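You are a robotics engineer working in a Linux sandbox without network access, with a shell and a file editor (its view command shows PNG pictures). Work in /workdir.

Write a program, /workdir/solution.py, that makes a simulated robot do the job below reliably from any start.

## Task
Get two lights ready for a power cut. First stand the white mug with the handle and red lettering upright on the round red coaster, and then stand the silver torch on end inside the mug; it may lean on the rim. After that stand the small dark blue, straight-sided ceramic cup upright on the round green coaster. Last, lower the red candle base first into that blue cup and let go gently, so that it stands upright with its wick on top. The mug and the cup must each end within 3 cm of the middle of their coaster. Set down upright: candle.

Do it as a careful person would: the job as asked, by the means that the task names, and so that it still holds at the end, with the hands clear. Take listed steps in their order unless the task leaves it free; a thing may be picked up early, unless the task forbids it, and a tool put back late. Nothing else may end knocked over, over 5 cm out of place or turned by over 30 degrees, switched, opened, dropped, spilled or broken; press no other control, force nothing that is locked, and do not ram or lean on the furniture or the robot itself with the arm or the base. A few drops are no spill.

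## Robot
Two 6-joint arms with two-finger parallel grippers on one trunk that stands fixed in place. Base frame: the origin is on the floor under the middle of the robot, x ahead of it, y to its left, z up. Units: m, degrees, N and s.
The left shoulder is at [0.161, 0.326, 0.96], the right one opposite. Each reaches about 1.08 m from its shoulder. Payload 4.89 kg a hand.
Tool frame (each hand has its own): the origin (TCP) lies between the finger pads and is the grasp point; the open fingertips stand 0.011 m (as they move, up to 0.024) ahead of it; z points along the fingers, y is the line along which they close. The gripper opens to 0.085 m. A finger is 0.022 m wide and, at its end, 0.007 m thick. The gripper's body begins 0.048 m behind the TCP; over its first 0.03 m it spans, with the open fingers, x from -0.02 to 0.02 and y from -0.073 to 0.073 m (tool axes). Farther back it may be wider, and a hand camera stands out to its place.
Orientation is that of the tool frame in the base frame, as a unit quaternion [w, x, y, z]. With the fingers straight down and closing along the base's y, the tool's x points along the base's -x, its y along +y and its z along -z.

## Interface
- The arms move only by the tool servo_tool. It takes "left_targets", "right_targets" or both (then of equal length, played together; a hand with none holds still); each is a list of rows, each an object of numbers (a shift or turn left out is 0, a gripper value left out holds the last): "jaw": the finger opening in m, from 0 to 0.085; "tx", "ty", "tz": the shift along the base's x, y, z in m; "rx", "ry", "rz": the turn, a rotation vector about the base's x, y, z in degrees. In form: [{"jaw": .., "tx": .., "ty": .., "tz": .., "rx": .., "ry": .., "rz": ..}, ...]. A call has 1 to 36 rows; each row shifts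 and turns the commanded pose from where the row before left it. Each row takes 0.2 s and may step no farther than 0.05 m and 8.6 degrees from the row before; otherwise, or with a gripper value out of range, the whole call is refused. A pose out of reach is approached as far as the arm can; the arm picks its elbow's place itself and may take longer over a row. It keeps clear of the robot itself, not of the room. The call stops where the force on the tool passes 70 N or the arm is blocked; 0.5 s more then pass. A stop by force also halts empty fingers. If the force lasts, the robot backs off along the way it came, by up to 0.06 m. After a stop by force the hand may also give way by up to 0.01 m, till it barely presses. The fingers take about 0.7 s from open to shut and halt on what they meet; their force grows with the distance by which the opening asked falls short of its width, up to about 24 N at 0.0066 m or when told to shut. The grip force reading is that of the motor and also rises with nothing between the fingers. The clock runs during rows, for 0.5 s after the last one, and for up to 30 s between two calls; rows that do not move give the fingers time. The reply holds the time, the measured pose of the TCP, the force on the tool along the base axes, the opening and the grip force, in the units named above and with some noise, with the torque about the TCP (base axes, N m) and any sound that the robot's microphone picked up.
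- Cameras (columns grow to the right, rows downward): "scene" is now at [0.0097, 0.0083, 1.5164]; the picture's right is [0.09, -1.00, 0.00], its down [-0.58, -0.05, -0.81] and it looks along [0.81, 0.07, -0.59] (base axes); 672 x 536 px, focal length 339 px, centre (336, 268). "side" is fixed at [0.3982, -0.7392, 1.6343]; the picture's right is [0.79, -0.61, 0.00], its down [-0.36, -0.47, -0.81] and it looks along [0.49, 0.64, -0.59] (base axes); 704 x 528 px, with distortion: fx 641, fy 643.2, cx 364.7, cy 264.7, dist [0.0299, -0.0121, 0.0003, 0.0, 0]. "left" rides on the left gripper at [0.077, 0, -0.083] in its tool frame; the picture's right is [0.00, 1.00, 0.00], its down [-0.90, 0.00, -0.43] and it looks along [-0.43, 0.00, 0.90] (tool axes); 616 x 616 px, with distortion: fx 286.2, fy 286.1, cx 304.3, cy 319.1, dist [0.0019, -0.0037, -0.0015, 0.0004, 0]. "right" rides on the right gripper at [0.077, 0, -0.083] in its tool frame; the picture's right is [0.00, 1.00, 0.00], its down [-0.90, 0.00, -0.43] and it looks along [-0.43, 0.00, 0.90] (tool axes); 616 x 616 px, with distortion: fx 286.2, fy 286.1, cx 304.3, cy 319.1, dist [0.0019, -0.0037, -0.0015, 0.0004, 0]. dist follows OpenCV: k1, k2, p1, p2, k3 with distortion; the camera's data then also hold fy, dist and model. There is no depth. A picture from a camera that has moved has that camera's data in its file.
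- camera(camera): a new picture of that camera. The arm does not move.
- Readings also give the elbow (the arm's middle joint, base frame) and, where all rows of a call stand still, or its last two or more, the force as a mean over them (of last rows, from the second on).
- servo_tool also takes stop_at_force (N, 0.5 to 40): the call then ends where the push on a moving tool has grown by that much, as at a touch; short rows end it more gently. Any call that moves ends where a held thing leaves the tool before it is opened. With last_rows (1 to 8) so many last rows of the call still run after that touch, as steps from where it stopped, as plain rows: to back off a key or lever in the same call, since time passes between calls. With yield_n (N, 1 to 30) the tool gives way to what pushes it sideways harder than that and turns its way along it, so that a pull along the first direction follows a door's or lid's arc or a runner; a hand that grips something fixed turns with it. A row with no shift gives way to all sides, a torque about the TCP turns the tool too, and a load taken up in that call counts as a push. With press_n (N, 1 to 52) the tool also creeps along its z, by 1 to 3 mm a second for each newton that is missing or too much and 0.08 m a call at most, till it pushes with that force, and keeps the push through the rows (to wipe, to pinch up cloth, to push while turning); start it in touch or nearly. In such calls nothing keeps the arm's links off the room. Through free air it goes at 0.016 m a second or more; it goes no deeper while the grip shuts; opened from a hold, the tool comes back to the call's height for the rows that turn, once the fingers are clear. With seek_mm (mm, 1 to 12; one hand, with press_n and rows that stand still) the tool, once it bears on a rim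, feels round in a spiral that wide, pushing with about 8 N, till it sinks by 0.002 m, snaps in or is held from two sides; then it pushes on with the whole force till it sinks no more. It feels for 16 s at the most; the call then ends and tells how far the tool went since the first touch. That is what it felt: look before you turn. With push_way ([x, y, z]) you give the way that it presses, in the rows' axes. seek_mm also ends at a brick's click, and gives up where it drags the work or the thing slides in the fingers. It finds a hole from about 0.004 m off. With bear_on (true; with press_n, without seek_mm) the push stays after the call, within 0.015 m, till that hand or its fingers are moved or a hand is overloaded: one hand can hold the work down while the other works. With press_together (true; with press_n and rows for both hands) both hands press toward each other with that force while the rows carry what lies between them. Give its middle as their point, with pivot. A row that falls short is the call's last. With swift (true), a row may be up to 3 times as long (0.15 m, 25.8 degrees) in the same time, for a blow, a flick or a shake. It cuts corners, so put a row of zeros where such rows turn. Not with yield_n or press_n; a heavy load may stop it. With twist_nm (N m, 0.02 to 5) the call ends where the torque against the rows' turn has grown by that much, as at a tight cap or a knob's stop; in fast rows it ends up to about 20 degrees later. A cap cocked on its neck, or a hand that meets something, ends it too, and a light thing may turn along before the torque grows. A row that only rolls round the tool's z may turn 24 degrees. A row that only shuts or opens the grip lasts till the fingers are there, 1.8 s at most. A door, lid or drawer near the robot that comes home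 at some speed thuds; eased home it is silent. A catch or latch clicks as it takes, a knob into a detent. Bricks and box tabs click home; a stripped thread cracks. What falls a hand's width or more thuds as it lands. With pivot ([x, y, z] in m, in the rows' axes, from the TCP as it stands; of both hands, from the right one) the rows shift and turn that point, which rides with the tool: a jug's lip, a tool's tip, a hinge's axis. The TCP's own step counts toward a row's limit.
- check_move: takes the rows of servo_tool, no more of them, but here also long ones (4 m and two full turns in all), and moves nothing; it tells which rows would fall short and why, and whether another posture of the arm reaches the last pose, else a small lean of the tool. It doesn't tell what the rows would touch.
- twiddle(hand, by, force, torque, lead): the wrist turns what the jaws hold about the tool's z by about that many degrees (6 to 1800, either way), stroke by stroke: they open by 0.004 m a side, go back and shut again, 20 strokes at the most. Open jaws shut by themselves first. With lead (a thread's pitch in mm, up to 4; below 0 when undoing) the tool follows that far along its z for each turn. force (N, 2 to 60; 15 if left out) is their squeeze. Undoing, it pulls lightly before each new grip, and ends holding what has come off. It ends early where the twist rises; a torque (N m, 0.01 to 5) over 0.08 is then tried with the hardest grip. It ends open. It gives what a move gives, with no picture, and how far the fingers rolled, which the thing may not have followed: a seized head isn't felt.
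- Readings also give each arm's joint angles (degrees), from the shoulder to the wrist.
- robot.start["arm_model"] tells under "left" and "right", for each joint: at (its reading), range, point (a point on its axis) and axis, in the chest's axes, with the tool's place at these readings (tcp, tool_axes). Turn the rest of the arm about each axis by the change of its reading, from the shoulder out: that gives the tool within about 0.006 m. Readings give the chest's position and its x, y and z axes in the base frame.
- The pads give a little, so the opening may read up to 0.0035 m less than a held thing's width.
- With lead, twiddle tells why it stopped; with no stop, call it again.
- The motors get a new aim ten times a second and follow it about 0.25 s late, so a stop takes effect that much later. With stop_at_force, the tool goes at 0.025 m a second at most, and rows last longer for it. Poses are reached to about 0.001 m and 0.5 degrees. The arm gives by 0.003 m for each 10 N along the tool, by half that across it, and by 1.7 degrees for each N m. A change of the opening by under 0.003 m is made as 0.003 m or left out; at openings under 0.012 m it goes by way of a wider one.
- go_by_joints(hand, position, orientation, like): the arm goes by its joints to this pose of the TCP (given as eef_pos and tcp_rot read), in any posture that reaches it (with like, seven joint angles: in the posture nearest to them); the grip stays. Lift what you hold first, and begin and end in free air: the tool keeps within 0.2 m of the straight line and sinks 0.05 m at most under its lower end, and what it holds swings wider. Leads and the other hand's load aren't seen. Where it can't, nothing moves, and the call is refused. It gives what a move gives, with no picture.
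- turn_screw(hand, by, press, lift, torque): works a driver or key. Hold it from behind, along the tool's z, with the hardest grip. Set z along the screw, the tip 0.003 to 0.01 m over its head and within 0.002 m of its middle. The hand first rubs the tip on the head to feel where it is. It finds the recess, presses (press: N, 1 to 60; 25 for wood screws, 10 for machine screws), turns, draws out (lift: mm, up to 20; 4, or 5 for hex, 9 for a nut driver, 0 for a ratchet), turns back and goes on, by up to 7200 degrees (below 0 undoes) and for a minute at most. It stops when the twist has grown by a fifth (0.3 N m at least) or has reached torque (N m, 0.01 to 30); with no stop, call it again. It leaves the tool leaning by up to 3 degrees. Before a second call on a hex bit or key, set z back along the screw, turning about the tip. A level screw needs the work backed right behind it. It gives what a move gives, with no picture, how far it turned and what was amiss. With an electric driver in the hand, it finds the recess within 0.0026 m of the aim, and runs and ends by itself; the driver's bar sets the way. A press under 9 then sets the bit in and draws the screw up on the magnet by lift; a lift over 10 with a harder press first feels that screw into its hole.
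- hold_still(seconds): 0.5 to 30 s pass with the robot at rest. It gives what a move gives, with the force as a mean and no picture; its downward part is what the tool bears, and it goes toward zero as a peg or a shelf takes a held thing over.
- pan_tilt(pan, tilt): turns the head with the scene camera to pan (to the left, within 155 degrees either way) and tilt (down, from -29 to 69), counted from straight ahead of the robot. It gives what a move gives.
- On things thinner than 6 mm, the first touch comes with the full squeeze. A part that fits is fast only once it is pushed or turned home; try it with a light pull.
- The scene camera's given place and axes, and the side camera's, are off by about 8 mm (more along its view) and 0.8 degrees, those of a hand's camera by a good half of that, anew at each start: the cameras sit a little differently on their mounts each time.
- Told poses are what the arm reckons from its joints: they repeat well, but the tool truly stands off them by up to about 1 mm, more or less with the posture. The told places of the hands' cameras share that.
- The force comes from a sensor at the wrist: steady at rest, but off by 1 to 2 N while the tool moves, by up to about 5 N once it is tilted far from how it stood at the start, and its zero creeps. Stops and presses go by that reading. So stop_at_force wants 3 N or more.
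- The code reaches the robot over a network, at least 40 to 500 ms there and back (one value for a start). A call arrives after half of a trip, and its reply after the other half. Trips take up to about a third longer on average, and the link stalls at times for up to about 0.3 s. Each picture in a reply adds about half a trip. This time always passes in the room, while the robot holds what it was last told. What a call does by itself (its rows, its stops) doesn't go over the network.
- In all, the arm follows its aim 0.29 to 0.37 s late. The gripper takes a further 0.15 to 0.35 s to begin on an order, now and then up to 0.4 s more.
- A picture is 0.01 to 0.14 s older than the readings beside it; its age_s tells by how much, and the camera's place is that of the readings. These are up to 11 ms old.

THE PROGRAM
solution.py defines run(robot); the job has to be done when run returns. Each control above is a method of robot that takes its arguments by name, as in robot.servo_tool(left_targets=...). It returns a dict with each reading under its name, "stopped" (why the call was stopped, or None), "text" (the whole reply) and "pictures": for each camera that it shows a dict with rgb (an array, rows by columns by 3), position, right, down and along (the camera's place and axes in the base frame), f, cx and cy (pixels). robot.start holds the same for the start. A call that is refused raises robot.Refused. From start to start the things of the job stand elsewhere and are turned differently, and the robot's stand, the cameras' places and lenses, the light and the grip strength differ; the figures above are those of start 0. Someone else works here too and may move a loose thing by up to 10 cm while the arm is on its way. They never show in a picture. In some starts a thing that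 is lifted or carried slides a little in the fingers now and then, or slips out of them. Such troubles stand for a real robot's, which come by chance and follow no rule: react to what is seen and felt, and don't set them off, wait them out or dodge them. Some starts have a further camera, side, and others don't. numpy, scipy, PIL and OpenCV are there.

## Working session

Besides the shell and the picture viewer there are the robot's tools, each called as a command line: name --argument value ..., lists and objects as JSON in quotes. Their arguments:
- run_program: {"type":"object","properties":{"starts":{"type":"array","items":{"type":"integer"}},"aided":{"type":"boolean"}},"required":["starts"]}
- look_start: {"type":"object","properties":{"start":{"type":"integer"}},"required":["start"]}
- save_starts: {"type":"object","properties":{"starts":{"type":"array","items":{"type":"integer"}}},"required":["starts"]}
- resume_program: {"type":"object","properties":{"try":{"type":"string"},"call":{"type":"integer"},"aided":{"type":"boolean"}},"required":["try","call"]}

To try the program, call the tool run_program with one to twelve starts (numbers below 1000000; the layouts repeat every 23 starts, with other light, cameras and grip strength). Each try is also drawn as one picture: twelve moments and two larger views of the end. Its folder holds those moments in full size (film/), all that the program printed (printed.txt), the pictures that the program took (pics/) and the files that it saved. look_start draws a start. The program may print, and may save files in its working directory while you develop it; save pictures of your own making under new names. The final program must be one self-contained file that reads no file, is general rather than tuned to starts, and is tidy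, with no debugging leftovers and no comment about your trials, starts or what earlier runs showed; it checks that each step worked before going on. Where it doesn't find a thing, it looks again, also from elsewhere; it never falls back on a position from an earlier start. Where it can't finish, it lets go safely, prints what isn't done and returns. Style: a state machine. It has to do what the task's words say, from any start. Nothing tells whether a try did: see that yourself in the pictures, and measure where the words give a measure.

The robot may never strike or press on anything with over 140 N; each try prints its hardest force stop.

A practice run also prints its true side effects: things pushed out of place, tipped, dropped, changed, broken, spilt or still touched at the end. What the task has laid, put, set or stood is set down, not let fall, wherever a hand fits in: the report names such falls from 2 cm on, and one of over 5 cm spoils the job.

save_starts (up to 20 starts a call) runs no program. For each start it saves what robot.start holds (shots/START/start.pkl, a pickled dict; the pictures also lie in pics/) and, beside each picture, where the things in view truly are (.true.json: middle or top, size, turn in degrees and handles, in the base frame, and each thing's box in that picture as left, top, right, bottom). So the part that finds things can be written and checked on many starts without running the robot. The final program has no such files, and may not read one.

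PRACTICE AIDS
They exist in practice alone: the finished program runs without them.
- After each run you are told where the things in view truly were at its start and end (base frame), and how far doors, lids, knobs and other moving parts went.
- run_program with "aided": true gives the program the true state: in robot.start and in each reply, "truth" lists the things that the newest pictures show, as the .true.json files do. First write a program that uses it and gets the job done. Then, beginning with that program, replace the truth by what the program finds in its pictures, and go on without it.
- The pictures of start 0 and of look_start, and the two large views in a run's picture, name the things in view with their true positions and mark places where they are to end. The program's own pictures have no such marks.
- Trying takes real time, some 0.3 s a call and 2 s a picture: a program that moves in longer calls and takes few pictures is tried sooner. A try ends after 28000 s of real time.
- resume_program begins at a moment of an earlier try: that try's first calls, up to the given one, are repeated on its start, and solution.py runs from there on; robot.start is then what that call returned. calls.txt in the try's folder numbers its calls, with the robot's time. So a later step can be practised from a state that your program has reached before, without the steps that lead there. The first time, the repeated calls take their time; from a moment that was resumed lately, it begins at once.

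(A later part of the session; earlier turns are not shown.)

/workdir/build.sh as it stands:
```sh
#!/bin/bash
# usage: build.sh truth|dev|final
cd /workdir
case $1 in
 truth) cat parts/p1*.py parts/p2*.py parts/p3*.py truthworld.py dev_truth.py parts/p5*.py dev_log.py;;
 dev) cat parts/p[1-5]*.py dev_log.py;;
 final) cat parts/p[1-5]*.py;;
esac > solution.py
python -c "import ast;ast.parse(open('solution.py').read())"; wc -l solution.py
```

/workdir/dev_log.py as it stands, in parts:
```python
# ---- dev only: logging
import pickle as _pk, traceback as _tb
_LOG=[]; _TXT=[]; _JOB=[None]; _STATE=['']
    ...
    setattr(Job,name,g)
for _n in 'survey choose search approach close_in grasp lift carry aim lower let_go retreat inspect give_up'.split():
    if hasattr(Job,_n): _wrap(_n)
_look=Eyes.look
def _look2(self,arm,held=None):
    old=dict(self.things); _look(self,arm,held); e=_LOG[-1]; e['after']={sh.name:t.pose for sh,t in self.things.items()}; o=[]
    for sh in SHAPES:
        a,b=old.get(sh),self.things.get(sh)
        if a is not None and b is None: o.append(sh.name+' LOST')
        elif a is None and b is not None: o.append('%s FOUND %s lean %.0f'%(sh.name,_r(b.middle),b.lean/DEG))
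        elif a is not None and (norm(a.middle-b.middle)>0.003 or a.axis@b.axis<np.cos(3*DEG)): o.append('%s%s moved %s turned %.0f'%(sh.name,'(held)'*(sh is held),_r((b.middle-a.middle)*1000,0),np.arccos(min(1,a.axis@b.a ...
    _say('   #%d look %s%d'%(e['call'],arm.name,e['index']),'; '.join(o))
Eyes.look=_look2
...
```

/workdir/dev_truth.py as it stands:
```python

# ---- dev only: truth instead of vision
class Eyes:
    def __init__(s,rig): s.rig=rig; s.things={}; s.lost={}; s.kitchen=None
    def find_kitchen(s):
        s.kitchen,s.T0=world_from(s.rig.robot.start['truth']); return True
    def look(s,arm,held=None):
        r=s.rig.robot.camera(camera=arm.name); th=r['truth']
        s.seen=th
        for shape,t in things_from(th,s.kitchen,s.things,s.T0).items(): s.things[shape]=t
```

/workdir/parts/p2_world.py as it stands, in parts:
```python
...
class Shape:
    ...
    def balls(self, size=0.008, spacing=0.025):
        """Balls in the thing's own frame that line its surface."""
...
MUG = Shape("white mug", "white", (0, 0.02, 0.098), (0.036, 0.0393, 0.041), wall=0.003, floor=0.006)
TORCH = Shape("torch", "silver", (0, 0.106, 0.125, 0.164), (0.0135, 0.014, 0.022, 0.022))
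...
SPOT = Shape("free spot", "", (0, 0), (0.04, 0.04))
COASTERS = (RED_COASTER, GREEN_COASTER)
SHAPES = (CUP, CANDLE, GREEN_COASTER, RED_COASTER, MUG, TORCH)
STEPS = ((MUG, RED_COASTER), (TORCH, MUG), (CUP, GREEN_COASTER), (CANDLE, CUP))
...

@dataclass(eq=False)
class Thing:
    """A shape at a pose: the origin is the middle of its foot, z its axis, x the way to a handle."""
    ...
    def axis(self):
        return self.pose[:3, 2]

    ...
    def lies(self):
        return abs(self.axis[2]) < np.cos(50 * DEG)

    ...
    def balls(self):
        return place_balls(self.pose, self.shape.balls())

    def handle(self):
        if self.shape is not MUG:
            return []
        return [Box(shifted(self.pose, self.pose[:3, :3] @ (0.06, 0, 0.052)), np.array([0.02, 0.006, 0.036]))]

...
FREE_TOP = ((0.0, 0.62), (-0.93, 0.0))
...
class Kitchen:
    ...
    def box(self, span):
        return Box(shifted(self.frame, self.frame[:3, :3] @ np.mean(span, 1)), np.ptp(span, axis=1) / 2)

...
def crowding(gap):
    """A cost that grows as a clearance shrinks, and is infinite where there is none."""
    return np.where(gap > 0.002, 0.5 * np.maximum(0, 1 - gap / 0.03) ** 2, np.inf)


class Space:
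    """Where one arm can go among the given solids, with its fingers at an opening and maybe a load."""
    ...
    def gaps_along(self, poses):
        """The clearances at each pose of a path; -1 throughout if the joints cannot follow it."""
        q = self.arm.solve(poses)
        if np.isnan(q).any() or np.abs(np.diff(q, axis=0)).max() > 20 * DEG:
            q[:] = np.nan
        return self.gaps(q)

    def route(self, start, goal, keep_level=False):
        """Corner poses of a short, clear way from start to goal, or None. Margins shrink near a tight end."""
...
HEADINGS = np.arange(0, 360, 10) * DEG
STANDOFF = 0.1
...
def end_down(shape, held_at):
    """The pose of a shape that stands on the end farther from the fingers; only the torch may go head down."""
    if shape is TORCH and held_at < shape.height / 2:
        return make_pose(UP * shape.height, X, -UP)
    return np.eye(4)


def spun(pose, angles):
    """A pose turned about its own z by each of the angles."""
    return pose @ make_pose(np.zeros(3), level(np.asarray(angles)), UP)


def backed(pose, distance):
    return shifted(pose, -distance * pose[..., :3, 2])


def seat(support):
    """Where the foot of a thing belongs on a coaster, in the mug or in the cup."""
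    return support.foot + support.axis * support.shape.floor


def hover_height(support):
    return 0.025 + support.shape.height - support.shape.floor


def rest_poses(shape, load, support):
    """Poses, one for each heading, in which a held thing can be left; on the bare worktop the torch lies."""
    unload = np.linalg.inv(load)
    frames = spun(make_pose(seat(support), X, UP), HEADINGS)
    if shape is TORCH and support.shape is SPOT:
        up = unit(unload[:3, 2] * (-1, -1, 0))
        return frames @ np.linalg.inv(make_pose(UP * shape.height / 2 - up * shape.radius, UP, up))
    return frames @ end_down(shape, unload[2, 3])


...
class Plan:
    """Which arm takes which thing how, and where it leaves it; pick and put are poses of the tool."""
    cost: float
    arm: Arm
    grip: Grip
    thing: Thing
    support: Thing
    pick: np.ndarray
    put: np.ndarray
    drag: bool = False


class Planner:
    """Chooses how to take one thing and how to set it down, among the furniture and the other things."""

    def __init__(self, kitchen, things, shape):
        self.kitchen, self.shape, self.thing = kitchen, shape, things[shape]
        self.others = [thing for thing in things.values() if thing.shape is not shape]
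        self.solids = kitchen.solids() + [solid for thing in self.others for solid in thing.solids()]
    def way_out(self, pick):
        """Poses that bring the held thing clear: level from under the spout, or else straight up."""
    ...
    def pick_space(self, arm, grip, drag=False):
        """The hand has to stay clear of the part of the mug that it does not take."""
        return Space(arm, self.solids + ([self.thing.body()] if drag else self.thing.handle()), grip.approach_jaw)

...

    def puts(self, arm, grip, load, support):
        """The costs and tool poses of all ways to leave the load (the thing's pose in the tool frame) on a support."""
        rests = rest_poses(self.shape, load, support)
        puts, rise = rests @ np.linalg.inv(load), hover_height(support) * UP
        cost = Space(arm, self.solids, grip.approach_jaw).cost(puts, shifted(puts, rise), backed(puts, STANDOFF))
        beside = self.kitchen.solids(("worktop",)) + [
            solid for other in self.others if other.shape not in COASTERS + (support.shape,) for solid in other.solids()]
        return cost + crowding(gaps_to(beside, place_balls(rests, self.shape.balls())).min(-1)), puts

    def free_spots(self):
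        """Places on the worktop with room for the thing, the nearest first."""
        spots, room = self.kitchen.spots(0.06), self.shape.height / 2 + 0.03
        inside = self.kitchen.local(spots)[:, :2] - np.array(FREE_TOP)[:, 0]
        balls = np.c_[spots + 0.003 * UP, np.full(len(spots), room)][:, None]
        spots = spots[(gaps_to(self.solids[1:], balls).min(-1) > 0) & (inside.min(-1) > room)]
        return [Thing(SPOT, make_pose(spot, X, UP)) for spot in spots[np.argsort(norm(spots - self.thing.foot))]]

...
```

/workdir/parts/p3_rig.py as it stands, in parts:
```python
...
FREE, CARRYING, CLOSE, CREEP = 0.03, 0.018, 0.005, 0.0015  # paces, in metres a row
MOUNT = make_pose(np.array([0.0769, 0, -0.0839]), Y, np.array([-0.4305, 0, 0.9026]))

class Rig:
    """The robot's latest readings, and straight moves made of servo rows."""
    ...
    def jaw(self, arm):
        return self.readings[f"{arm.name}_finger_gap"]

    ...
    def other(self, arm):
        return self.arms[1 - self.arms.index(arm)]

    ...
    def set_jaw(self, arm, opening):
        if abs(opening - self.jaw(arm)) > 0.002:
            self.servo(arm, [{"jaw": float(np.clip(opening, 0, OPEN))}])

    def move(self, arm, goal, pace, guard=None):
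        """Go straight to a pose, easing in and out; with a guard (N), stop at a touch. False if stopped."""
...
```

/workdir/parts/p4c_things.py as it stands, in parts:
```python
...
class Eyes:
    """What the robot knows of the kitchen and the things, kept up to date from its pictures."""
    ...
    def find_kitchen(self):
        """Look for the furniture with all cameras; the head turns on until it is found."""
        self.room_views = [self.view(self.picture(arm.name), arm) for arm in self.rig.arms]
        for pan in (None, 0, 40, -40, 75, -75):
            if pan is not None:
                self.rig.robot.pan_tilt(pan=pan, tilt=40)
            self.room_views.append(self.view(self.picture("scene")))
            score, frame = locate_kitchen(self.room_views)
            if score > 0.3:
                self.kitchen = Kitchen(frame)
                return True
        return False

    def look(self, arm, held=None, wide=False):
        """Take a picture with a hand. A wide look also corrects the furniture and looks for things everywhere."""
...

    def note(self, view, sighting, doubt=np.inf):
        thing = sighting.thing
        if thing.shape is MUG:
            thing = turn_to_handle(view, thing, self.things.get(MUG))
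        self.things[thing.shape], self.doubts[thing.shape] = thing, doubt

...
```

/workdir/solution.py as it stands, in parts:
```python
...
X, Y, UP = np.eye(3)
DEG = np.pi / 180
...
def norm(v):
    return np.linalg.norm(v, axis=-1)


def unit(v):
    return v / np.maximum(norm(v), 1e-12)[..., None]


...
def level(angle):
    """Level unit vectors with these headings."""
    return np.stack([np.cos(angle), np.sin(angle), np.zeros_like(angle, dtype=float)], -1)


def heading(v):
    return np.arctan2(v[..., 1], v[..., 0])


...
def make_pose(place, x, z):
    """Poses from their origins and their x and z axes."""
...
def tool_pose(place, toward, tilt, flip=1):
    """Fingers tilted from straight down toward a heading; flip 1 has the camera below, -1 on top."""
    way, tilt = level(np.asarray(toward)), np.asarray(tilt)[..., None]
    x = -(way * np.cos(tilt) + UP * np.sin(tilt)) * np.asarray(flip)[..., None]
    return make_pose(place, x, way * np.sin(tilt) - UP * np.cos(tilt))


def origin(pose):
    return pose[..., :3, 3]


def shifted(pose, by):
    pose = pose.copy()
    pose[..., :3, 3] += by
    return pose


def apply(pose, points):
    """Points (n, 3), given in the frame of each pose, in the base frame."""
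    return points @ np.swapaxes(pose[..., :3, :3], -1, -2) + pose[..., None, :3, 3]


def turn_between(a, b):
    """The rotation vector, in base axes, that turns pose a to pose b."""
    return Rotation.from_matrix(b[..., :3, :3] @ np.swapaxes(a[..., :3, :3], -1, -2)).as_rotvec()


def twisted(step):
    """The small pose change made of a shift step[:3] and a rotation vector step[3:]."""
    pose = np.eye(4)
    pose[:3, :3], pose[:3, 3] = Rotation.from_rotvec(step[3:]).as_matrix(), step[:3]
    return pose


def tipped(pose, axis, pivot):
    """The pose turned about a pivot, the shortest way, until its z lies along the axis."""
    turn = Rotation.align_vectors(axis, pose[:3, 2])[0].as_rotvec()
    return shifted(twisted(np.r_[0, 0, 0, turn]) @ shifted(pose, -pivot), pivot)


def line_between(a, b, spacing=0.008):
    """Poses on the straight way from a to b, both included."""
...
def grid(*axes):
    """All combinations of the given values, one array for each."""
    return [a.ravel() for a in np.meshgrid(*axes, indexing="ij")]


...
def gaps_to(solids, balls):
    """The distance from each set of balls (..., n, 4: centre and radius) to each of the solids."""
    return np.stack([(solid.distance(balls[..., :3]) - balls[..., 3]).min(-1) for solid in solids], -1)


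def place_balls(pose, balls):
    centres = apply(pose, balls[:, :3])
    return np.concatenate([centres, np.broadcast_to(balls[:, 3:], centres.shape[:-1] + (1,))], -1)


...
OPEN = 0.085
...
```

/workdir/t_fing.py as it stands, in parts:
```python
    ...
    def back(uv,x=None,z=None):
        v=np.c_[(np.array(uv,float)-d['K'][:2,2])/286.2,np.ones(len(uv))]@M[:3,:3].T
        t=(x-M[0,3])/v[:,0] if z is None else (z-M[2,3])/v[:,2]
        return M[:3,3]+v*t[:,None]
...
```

```bash
cd /workdir && cp -r parts parts_ctx2 && sed -i 's/if score > 0.3:/if score > 0.5:/' parts/p4c_things.py && python - <<'E'
s=open('/workdir/parts/p2_world.py').read()
s=s.replace('''    return np.where(gap > 0.002, 0.5 * np.maximum(0, 1 - gap / 0.03) ** 2, np.inf)''',
'''    return np.where(gap > 0.002, 0.5 * np.maximum(0, 1 - gap / 0.03) ** 2 + 2 * np.maximum(0, 1 - gap / 0.009) ** 2, np.inf)''')
old=s[s.index("def rest_poses("):s.index("@dataclass(eq=False)\nclass Plan")]
new='''def rest_poses(shape, load, support, leans=(0,)):
    """Poses, for each heading and lean, in which a held thing can be left; on the bare worktop the torch lies."""
    unload = np.linalg.inv(load)
    frames = spun(make_pose(seat(support), X, UP), HEADINGS)
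    if shape is TORCH and support.shape is SPOT:
        up = unit(unload[:3, 2] * (-1, -1, 0))
        return frames @ np.linalg.inv(make_pose(UP * shape.height / 2 - up * shape.radius, UP, up))
    stand = end_down(shape, unload[2, 3])
    turns = twisted(np.outer(leans, np.r_[0, 0, 0, (stand @ unload)[:3, 1]]))
    return np.concatenate(frames @ shifted(turns @ shifted(stand, -0.025 * UP), 0.025 * UP)[:, None])


'''
s=s.replace(old,new)
s=s.replace('''    def puts(self, arm, grip, load, support):''','''    def puts(self, arm, grip, load, support, leans=(0,)):''').replace("rests = rest_poses(self.shape, load, support)","rests = rest_poses(self.shape, load, support, leans)")
s=s.replace('''        return cost + crowding(gaps_to(beside''','''        cost += np.repeat(2 * np.abs(leans), len(HEADINGS))
        return cost + crowding(gaps_to(beside''')
open('/workdir/parts/p2_world.py','w').write(s)
E
cat > parts/p5_job.py <<'E'


# ---------------------------------------------------------------- the job

VIEW_TARGETS = np.array([(0.27, -0.62, 0), (0.22, -0.17, 0.05), (0.1, -0.7, 0), (0.42, -0.7, 0), (0.15, -0.35, 0)])
TRIES = 8


class Trouble(Exception):
    """The job cannot go on."""


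def stands_in(thing, support):
    """Whether a thing stands on its coaster, or in the mug or the cup, as its step asks."""
    off = thing.low_end - seat(support)
    if thing.shape is TORCH:
        return norm(off[:2]) < 0.03 and abs(off[2]) < 0.02 and abs(thing.axis[2]) > np.cos(35 * DEG)
    return norm(off[:2]) < 0.021 and abs(off[2]) < 0.009 and thing.lean < 12 * DEG


def alike(a, b, shift, turn):
    return norm(origin(a) - origin(b)) < shift and norm(turn_between(a, b)) < turn


class Job:
    """The state machine. Each state is a method that returns the next one, or None at the end:

    survey > choose > approach > close_in > grasp > lift > carry > lower > let_go > retreat > choose ...

    choose goes by way of search while a thing is missing or unseen since its release, and ends with inspect.
    A mug that stands too deep under the spout is first drawn forward: grasp > drag > let_go.
    A thing that has moved leads to retreat, a miss or a loss to let_go, and Trouble to give_up.
    """

    def __init__(self, robot):
        self.rig = Rig(robot)
        self.eyes = Eyes(self.rig)
        self.things = self.eyes.things
        self.active = self.plan = self.load = None  # load: a held thing's pose in the tool frame
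        self.stand_off = self.searches = self.set_downs = 0
        self.views, self.failed_picks = [], []
        self.tries = dict.fromkeys(SHAPES, 0)
        self.inspected = False

    def run(self):
        state = self.survey
        while state:
            try:
                state = state()
            except (Trouble, self.rig.robot.Refused) as reason:
                print(f"Cannot go on: {reason}.")
                state = None if state == self.give_up else self.give_up
        for shape, support in self.open_steps():
            print(f"Not done: standing the {shape.name} {'on' if support in COASTERS else 'in'} the {support.name}.")

    # ---- what is known

    def open_steps(self):
        return [(shape, support) for shape, support in STEPS
                if not ({shape, support} <= set(self.things) and stands_in(self.things[shape], self.things[support]))]

    def holding(self):
        low, high = self.plan.grip.widths
        return self.load is not None and low < self.rig.jaw(self.plan.arm) < high

    def carried(self):
        return Thing(self.plan.thing.shape, self.rig.pose(self.plan.arm) @ self.load)

    def check_load(self):
        """Whether the hand still holds the thing; if so, see how it sits in the fingers."""
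        if self.holding():
            shape = self.plan.thing.shape
            self.things[shape] = self.carried()
            self.eyes.look(self.plan.arm, held=shape)
            self.load = np.linalg.inv(self.rig.pose(self.plan.arm)) @ self.things[shape].pose
        return self.holding()

    def planner(self):
        return Planner(self.eyes.kitchen, self.things, self.plan.thing.shape)

    def space(self, arm):
        """Where an arm can go now. While a thing is missing, it could be anywhere on the worktop."""
        held = None if self.load is None else self.plan.thing.shape
        solids = self.eyes.kitchen.solids() + self.rig.solids(self.rig.other(arm))
        solids += [solid for shape, thing in self.things.items() if shape is not held for solid in thing.solids()]
        if not held and any(shape not in self.things for shape, _ in STEPS):
            solids.append(self.eyes.kitchen.box((*FREE_TOP, (0, 0.14))))
        return Space(arm, solids, self.rig.jaw(arm), held and place_balls(self.load, held.balls()))

    # ---- moves through free air

    def travel(self, arm, goal):
        """Take an empty hand round the obstacles to a pose; False if there is no way or the arm was stopped."""
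        way = self.space(arm).route(self.rig.pose(arm), goal)
        return way is not None and all(self.rig.move(arm, pose, FREE) for pose in way)

    def take_turn(self, arm):
        """Give this arm the room: park the other one as far from the work as it can be."""
        if arm is not self.active:
            self.active, idle = arm, self.rig.other(arm)
            toward, reach, height = grid(-idle.side * np.arange(30, 121, 15) * DEG, (0.38, 0.48), (0.25, 0.35))
            poses = tool_pose(idle.base + level(toward) * reach[:, None] + UP * height[:, None], toward, 0.0)
            work = apply(self.eyes.kitchen.frame, VIEW_TARGETS).mean(0)
            cost = self.space(idle).cost(poses) - np.minimum(norm(origin(poses) - work), 0.9)
            any(self.travel(idle, poses[i]) for i in np.argsort(cost)[:4] if np.isfinite(cost[i]))

    def look_at(self, target):
        """Take a wide look at a place with either hand, from a side that has not been tried lately."""
        kitchen = self.eyes.kitchen
        toward, tilt, reach = grid(heading(kitchen.inward) + np.arange(-60, 61, 15) * DEG,
                                   np.array([10, 22, 34]) * DEG, (0.32, 0.38, 0.44))
        poses = tool_pose(np.zeros(3), toward, tilt)
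        sight = poses[:, :3, :3] @ SIGHT_LINE * reach[:, None]
        poses = shifted(poses, target - sight - poses[:, :3, :3] @ CAMERA)
        beam = np.stack([np.c_[target - share * sight, np.full(len(sight), 0.02)] for share in (0.3, 0.5, 0.7)], 1)
        cost = (0.3 * (1 - level(toward) @ kitchen.inward) + 2 * np.abs(reach - 0.4) + np.abs(tilt - 22 * DEG)
                + np.maximum(0, 1 - gaps_to(kitchen.solids(), beam).min(-1) / 0.04))
        for earlier in self.views[-6:]:
            cost += np.maximum(0, 1 - norm(origin(poses) - earlier) / 0.15)
        solids = kitchen.solids() + [kitchen.box((*FREE_TOP, (0, 0.17)))]
        options = [(total + 0.3 * (arm is not self.active) + 0.2 * norm(origin(pose) - arm.base), arm, pose)
                   for arm in self.rig.arms for total, pose in zip(cost + Space(arm, solids, OPEN).cost(poses), poses)
                   if np.isfinite(total)]
        for _, arm, pose in sorted(options, key=lambda option: option[0])[:6]:
            self.take_turn(arm)
            if self.travel(arm, pose):
                self.rig.set_jaw(arm, OPEN)
                self.views.append(origin(pose))
                return self.eyes.look(arm, wide=True)

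    # ---- states

    def survey(self):
        """Find the furniture, then look over the worktop and under the spout."""
        if not self.eyes.find_kitchen():
            raise Trouble("the worktop is not in sight")
        for target in VIEW_TARGETS[:2]:
            self.look_at(apply(self.eyes.kitchen.frame, target[None])[0])
        return self.choose

    def choose(self):
        """Take up the first step that does not hold."""
        missing = [shape for shape in SHAPES if shape not in self.things]
        if missing and self.searches < 2 * len(VIEW_TARGETS) or self.eyes.unconfirmed() and self.searches < 3:
            return self.search
        if not self.open_steps():
            return None if self.inspected else self.inspect
        shape, support = self.open_steps()[0]
        self.tries[shape] += 1
        self.inspected = False
        if shape in missing or support in missing:
            raise Trouble(f"the {(shape if shape in missing else support).name} is not to be found")
        if self.tries[shape] > TRIES:
            raise Trouble(f"the {shape.name} would not go to its place")
        return self.approach

    def search(self):
        """Look where a thing was let go or last seen, and in turn at one part of the worktop after another."""
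        lost = [thing for shape, thing in self.eyes.lost.items() if shape not in self.things]
        hints = self.eyes.unconfirmed() + lost * (self.searches % 2 == 0)
        self.searches += 1
        targets = apply(self.eyes.kitchen.frame, VIEW_TARGETS)
        self.look_at(hints[0].middle if hints and self.searches < 8 else targets[len(self.views) % len(targets)])
        return self.choose

    def approach(self):
        """Plan the step, shunning grasps that have failed, and bring the hand before the thing."""
        shape, support = self.open_steps()[0]
        self.searches = 0
        plans = Planner(self.eyes.kitchen, self.things, shape).plans(self.rig.arms, self.things[support])
        plans.sort(key=lambda plan: plan.cost + 0.6 * sum(alike(plan.pick, pick, 0.015, 12 * DEG) for pick in self.failed_picks))
        for plan in plans[:6]:
            self.take_turn(plan.arm)
            self.rig.set_jaw(plan.arm, plan.grip.approach_jaw)
            if self.travel(plan.arm, backed(plan.pick, STANDOFF)):
                self.plan, self.stand_off = plan, STANDOFF
                return self.close_in
        self.look_at(self.things[shape].middle)
        return self.choose

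    def close_in(self):
        """Look, correct the aim and go a stage nearer. The last look is with the fingers round the thing."""
        plan = self.plan
        self.eyes.look(plan.arm)
        thing = self.things.get(plan.thing.shape)
        if thing is None:
            return self.retreat
        pick = plan.pick_for(thing)
        if not alike(pick, plan.pick, 0.02 if self.stand_off else 0.007, 15 * DEG):
            return self.retreat
        if not self.stand_off:
            return self.grasp
        way = line_between(backed(pick, self.stand_off), pick)
        if self.planner().pick_space(plan.arm, plan.grip, plan.drag).gaps_along(way).min() > 0:
            self.plan, self.stand_off = replace(plan, thing=thing, pick=pick), self.stand_off - STANDOFF / 2
            if all(self.rig.move(plan.arm, pose, CLOSE, guard=5) for pose in (way[0], backed(pick, self.stand_off))):
                return self.close_in
        self.failed_picks.append(pick)
        return self.retreat

    def grasp(self):
        plan = self.plan
        self.rig.set_jaw(plan.arm, 0)
        self.load = np.linalg.inv(self.rig.pose(plan.arm)) @ self.things[plan.thing.shape].pose
        if not self.holding():
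            self.failed_picks.append(plan.pick)
            return self.let_go
        return self.drag if plan.drag else self.lift

    def drag(self):
        """Draw the mug over the tray, barely off it."""
        arm, start = self.plan.arm, self.rig.pose(self.plan.arm)
        shift = (self.plan.support.foot - self.carried().foot) * (1, 1, 0)
        if all(self.rig.move(arm, shifted(start, by + 0.002 * UP), CLOSE, guard=10) for by in (0, shift)):
            self.rig.move(arm, shifted(start, shift), CREEP, guard=5)
        return self.let_go

    def lift(self):
        arm = self.plan.arm
        all(self.rig.move(arm, pose, CLOSE, guard=12) for pose in self.planner().way_out(self.rig.pose(arm)))
        self.set_downs = 0
        return self.carry

    def carry(self):
        """See how the thing sits in the fingers and where its place is, and bring it over that place or a free one."""
        plan, shape = self.plan, self.plan.thing.shape
        self.set_downs += 1
        if not self.check_load():
            return self.let_go
        planner, pose = self.planner(), self.rig.pose(plan.arm)
        own = plan.support if plan.support.shape is SPOT else self.things.get(plan.support.shape)
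        for support in [own] * bool(own and self.set_downs <= TRIES) + planner.free_spots():
            leans = np.array([0, -10, 10]) * DEG if support.shape is MUG else (0,)
            costs, puts = planner.puts(plan.arm, plan.grip, self.load, support, leans)
            costs += norm(turn_between(plan.put, puts))
            for i in [i for i in np.argsort(costs)[:3] if np.isfinite(costs[i]) and self.set_downs <= 2 * TRIES]:
                self.plan = replace(plan, support=support, put=puts[i])
                hover = shifted(puts[i], hover_height(support) * UP)
                if alike(hover @ self.load, pose @ self.load, 0.005, 7 * DEG):
                    return self.lower
                way = self.space(plan.arm).route(pose, hover, keep_level=shape is not TORCH)
                if way is not None:
                    all(self.rig.move(plan.arm, corner, CARRYING) for corner in way)
                    return self.carry
        raise Trouble(f"there is no place for the {shape.name}")

    def lower(self):
        """Go down until the thing touches, and see that it stands in its place."""
        plan = self.plan
        touched = not (self.rig.move(plan.arm, shifted(plan.put, 0.008 * UP), CLOSE, guard=5)
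                       and self.rig.move(plan.arm, shifted(plan.put, -0.012 * UP), CREEP, guard=4))
        if not self.check_load():
            return self.let_go
        support = self.things.get(plan.support.shape)
        if touched and (plan.support.shape is SPOT or support and stands_in(self.carried(), support)):
            return self.let_go
        self.rig.move(plan.arm, shifted(self.rig.pose(plan.arm), hover_height(plan.support) * UP), CLOSE, guard=12)
        return self.carry

    def let_go(self):
        """Open a little at first, so that the thing settles between the fingers."""
        arm = self.plan.arm
        self.eyes.release(self.carried(), dropped=not self.holding())
        if self.holding():
            self.rig.set_jaw(arm, self.rig.jaw(arm) + 0.008)
        self.rig.set_jaw(arm, self.plan.grip.approach_jaw)
        self.load = None
        return self.retreat

    def retreat(self):
        """Draw the hand back along the fingers, and look at what it has left."""
        arm = self.plan.arm
        pose, space = self.rig.pose(arm), Space(arm, self.eyes.kitchen.solids(("worktop",)), self.rig.jaw(arm))
        for distance in (STANDOFF - self.stand_off) * np.array([1, 0.7, 0.4]):
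            if distance and space.gaps_along(line_between(pose, backed(pose, distance)))[-1].min() > 0:
                self.rig.move(arm, backed(pose, distance), CLOSE, guard=8)
                self.eyes.look(arm)
                break
        return self.choose

    def inspect(self):
        """Look over the finished work once more, with the hand well clear of it."""
        self.inspected, self.searches = True, 0
        self.look_at(np.mean([self.things[shape].middle for shape, _ in STEPS], 0))
        return self.choose

    def give_up(self):
        """Put down whatever is held, where it is, and draw the hand back."""
        if self.load is not None:
            self.rig.move(self.plan.arm, shifted(self.rig.pose(self.plan.arm), -0.25 * UP), CLOSE / 2, guard=4)
            self.let_go()
            self.retreat()


def run(robot):
    Job(robot).run()
E
python - <<'E'
s=open('/workdir/parts/p2_world.py').read()
s=s.replace('''    drag: bool = False

''','''    drag: bool = False

    def pick_for(self, thing):
        """The pick, moved along with the thing as it is now seen; a turn about its axis matters only at the handle."""
        grip = np.linalg.inv(self.thing.pose) @ self.pick
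        before, now = (pose[:3] @ (0, 0, grip[2, 3], 1) for pose in (self.thing.pose, thing.pose))
        return (thing.pose if self.drag else shifted(tipped(self.thing.pose, thing.axis, before), now - before)) @ grip

''')
open('/workdir/parts/p2_world.py','w').write(s)
s=open('/workdir/parts/p3_rig.py').read()
s=s.replace("MOUNT = make_pose(np.array([0.0769, 0, -0.0839]), Y, np.array([-0.4305, 0, 0.9026]))","CAMERA, SIGHT_LINE = np.array([0.077, 0, -0.083]), np.array([-0.15, 0, 0.99])  # in the tool frame, clear of the fingers")
open('/workdir/parts/p3_rig.py','w').write(s)
s=open('/workdir/parts/p4c_things.py').read()
s=s.replace('''    def note(self''','''    def release(self, thing, dropped):
        """A thing that leaves the hand has to be seen again; one that was dropped could be anywhere."""
        self.things.pop(thing.shape)
        (self.lost if dropped else self.things)[thing.shape], self.doubts[thing.shape] = thing, np.inf

    def unconfirmed(self):
        return [thing for shape, thing in self.things.items() if self.doubts[shape] == np.inf]

    def note(self''')
open('/workdir/parts/p4c_things.py','w').write(s)
s=open('/workdir/dev_log.py').read()
s=s.replace("carry aim lower","drag carry lower")
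s=s.replace("def _look2(self,arm,held=None):\n    old=dict(self.things); _look(self,arm,held); e=_LOG[-1];","def _look2(self,arm,held=None,wide=False):\n    old=dict(self.things); dd={sh.name:d for sh,d in self.doubts.items()}; t0=_time.process_time(); del _NOTES[:]; _look(self,arm,held,wide); e=_LOG[-1]; e.update(doubts=dd,wide=wide,mount=self.mounts[arm][1],kitchen2=self.kitchen.frame,notes=list(_NOTES),cpu=_time.process_time()-t0);")
s=s.replace("import pickle as _pk,","import time as _time, pickle as _pk,")
s=s.replace("_look=Eyes.look\n","""_look=Eyes.look; _note=Eyes.note; _NOTES=[]
def _note2(self,view,s,*a): _NOTES.append((s.thing.shape.name,round(float(s.clear),2),round(float(s.in_sight),2))); _note(self,view,s,*a)
Eyes.note=_note2
""")
s=s.replace("'; '.join(o))","'; '.join(o),'|',' '.join('%s %.2f/%.2f'%(n.split()[0][:3]+n.split()[-1][:1],c,v) for n,c,v in _NOTES))")
open('/workdir/dev_log.py','w').write(s)
E
./build.sh dev; python -m pyflakes solution.py 2>&1 | head
```

```text
1582 solution.py
python3.13: No module named pyflakes
```

run_program --starts '[24,3]' --aided true

```text
start 24: the program ran to its end; ended at 307 s after 119 calls; force stops 0; side effects: none; picture: runs/010_start24/film.png
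truly, at the start (base frame, m): lettered mug middle [0.899, 0.216, 0.998], turned -118.0 degrees; coaster middle [1.009, -0.189, 0.913], turned -35.0 degrees; torch middle [0.75, -0.191, 0.932], turned -46.0 degrees; white mug top [0.908, 0.232, 0.955], turned -118.0 degrees; ramekin middle [1.096, -0.336, 0.933], turned -75.0 degrees; coaster middle [0.899, -0.326, 0.913], turned -93.0 degrees; pillar candle middle [0.791, -0.382, 0.955], turned -47.0 degrees; ramekin top [1.096, -0.336, 0.914], turned -75.0 degrees; fridge door middle [0.644, 0.728, 1.373], turned to 0.0 degrees (shut 0.0, open 110.0)
truly, at the end (base frame, m): lettered mug middle [0.99, -0.194, 0.965], turned -163.0 degrees; coaster middle [1.009, -0.189, 0.913], turned -35.0 degrees; torch middle [1.001, -0.187, 1.005], turned -9.0 degrees; white mug top [1.008, -0.188, 0.922], turned -163.0 degrees; ramekin middle [0.898, -0.326, 0.938], turned -103.0 degrees; coaster middle [0.899, -0.326, 0.913], turned -93.0 degrees; pillar candle middle [0.898, -0.324, 0.965], turned -38.0 degrees; ramekin top [0.898, -0.326, 0.92], turned -103.0 degrees; fridge door middle [0.644, 0.728, 1.373], turned to 0.0 degrees (shut 0.0, open 110.0); sink window middle [1.181, -0.49, 1.498], turned to 11.5 degrees (shut 0.0, open 12.0)
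truly, parts that move: fridge door turns from 0 (shut) to 110 (open) degrees: 0 at the start, 0 to 0 on the way, 0 at the end; steam knob turns from 0 (shut) to 90 (open) degrees: 0 at the start, 0 to 0 on the way, 0 at the end; coffee machine rinse key slides from 0 (shut) to 3 (open) mm: -0 at the start, -0 to -0 on the way, -0 at the end; coffee strength dial turns from 0 (shut) to 180 (open) degrees: 90 at the start, 90 to 90 on the way, 90 at the end; coffee machine power key slides from 0 (shut) to 3 (open) mm: -0 at the start, -0 to -0 on the way, -0 at the end; coffee machine espresso key slides from 0 (shut) to 3 (open) mm: -0 at the start, -0 to -0 on the way, -0 at the end; coffee machine long coffee key slides from 0 (shut) to 3 (open) mm: -0 at the start, -0 to -0 on the way, -0 at the end; tap spout turns from -15 (shut) to 80 (open) degrees: 0 at the start, 0 to 0 on the way, 0 at the end

start 3: the program ran to its end; ended at 240 s after 107 calls; force stops 0; side effects: none; picture: runs/010_start3/film.png
truly, at the start (base frame, m): lettered mug middle [0.799, 0.216, 0.998], turned -118.0 degrees; coaster middle [0.947, -0.175, 0.913], turned -89.0 degrees; torch middle [0.69, -0.227, 0.932], turned -79.0 degrees; white mug top [0.808, 0.232, 0.955], turned -118.0 degrees; ramekin middle [1.003, -0.368, 0.933], turned -81.0 degrees; coaster middle [0.835, -0.365, 0.913], turned 86.0 degrees; pillar candle middle [0.6, -0.196, 0.955], turned 32.0 degrees; ramekin top [1.003, -0.368, 0.914], turned -81.0 degrees; steam knob middle [0.845, 0.147, 1.15], turned to 0.0 degrees (shut 0.0, open 90.0); coffee strength dial middle [0.845, 0.232, 1.17], turned to 90.0 degrees (shut 0.0, open 180.0); coffee machine rinse key middle [0.856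, 0.177, 1.207], slid to -0.0 (shut 0.0, open 0.003); cocoa sachet middle [0.683, -0.046, 0.912], turned -90.0 degrees; cocoa sachet middle [0.767, -0.031, 0.917], turned -115.0 degrees; cocoa sachet middle [0.799, 0.002, 0.912], turned -82.0 degrees; coffee machine middle [0.925, 0.208, 1.077], turned -90.0 degrees; dregs box middle [0.948, 0.149, 0.995], turned -90.0 degrees
truly, at the end (base frame, m): lettered mug middle [0.935, -0.187, 0.965], turned -132.0 degrees; coaster middle [0.947, -0.175, 0.913], turned -89.0 degrees; torch middle [0.942, -0.172, 1.005], turned 4.0 degrees; white mug top [0.947, -0.173, 0.922], turned -132.0 degrees; ramekin middle [0.835, -0.366, 0.938], turned -81.0 degrees; coaster middle [0.835, -0.365, 0.913], turned 86.0 degrees; pillar candle middle [0.839, -0.367, 0.965], turned 12.0 degrees; ramekin top [0.835, -0.366, 0.92], turned -81.0 degrees; fridge door middle [0.544, 0.728, 1.373], turned to 0.0 degrees (shut 0.0, open 110.0); sink window middle [1.081, -0.49, 1.498], turned to 11.5 degrees (shut 0.0, open 12.0); tall beaker middle [1.115, -0.291, 1.039], turned -90.0 degrees; sink window handle middle [1.044, 0.041, 1.382], turned to 0.0 degrees (shut 0.0, open 180.0)
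truly, parts that move: steam knob turns from 0 (shut) to 90 (open) degrees: 0 at the start, 0 to 0 on the way, 0 at the end; coffee strength dial turns from 0 (shut) to 180 (open) degrees: 90 at the start, 90 to 90 on the way, 90 at the end; coffee machine rinse key slides from 0 (shut) to 3 (open) mm: -0 at the start, -0 to -0 on the way, -0 at the end; fridge door turns from 0 (shut) to 110 (open) degrees: 0 at the start, 0 to 0 on the way, 0 at the end; coffee machine power key slides from 0 (shut) to 3 (open) mm: -0 at the start, -0 to -0 on the way, -0 at the end; coffee machine espresso key slides from 0 (shut) to 3 (open) mm: -0 at the start, -0 to -0 on the way, -0 at the end; coffee machine long coffee key slides from 0 (shut) to 3 (open) mm: -0 at the start, -0 to -0 on the way, -0 at the end; sink window turns from 0 (shut) to 12 (open) degrees: 11.5 at the start, 11.5 to 11.5 on the way, 11.5 at the end
```

```bash
cd /workdir; wc -l parts/*; cat build.sh; ls runs | tail
```

```text
  256 parts/p1_geometry.py
  451 parts/p2_world.py
   55 parts/p3_rig.py
  138 parts/p4a_view.py
   40 parts/p4b_kitchen.py
  294 parts/p4c_things.py
  296 parts/p5_job.py
 1530 total
#!/bin/bash
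# usage: build.sh truth|dev|final
cd /workdir
case $1 in
 truth) cat parts/p1*.py parts/p2*.py parts/p3*.py truthworld.py dev_truth.py parts/p5*.py dev_log.py;;
 dev) cat parts/p[1-5]*.py dev_log.py;;
 final) cat parts/p[1-5]*.py;;
esac > solution.py
python -c "import ast;ast.parse(open('solution.py').read())"; wc -l solution.py
008_start27
008_start29
008_start31
008_start34
008_start37
008_start38
008_start39
009_start0
010_start24
010_start3
```

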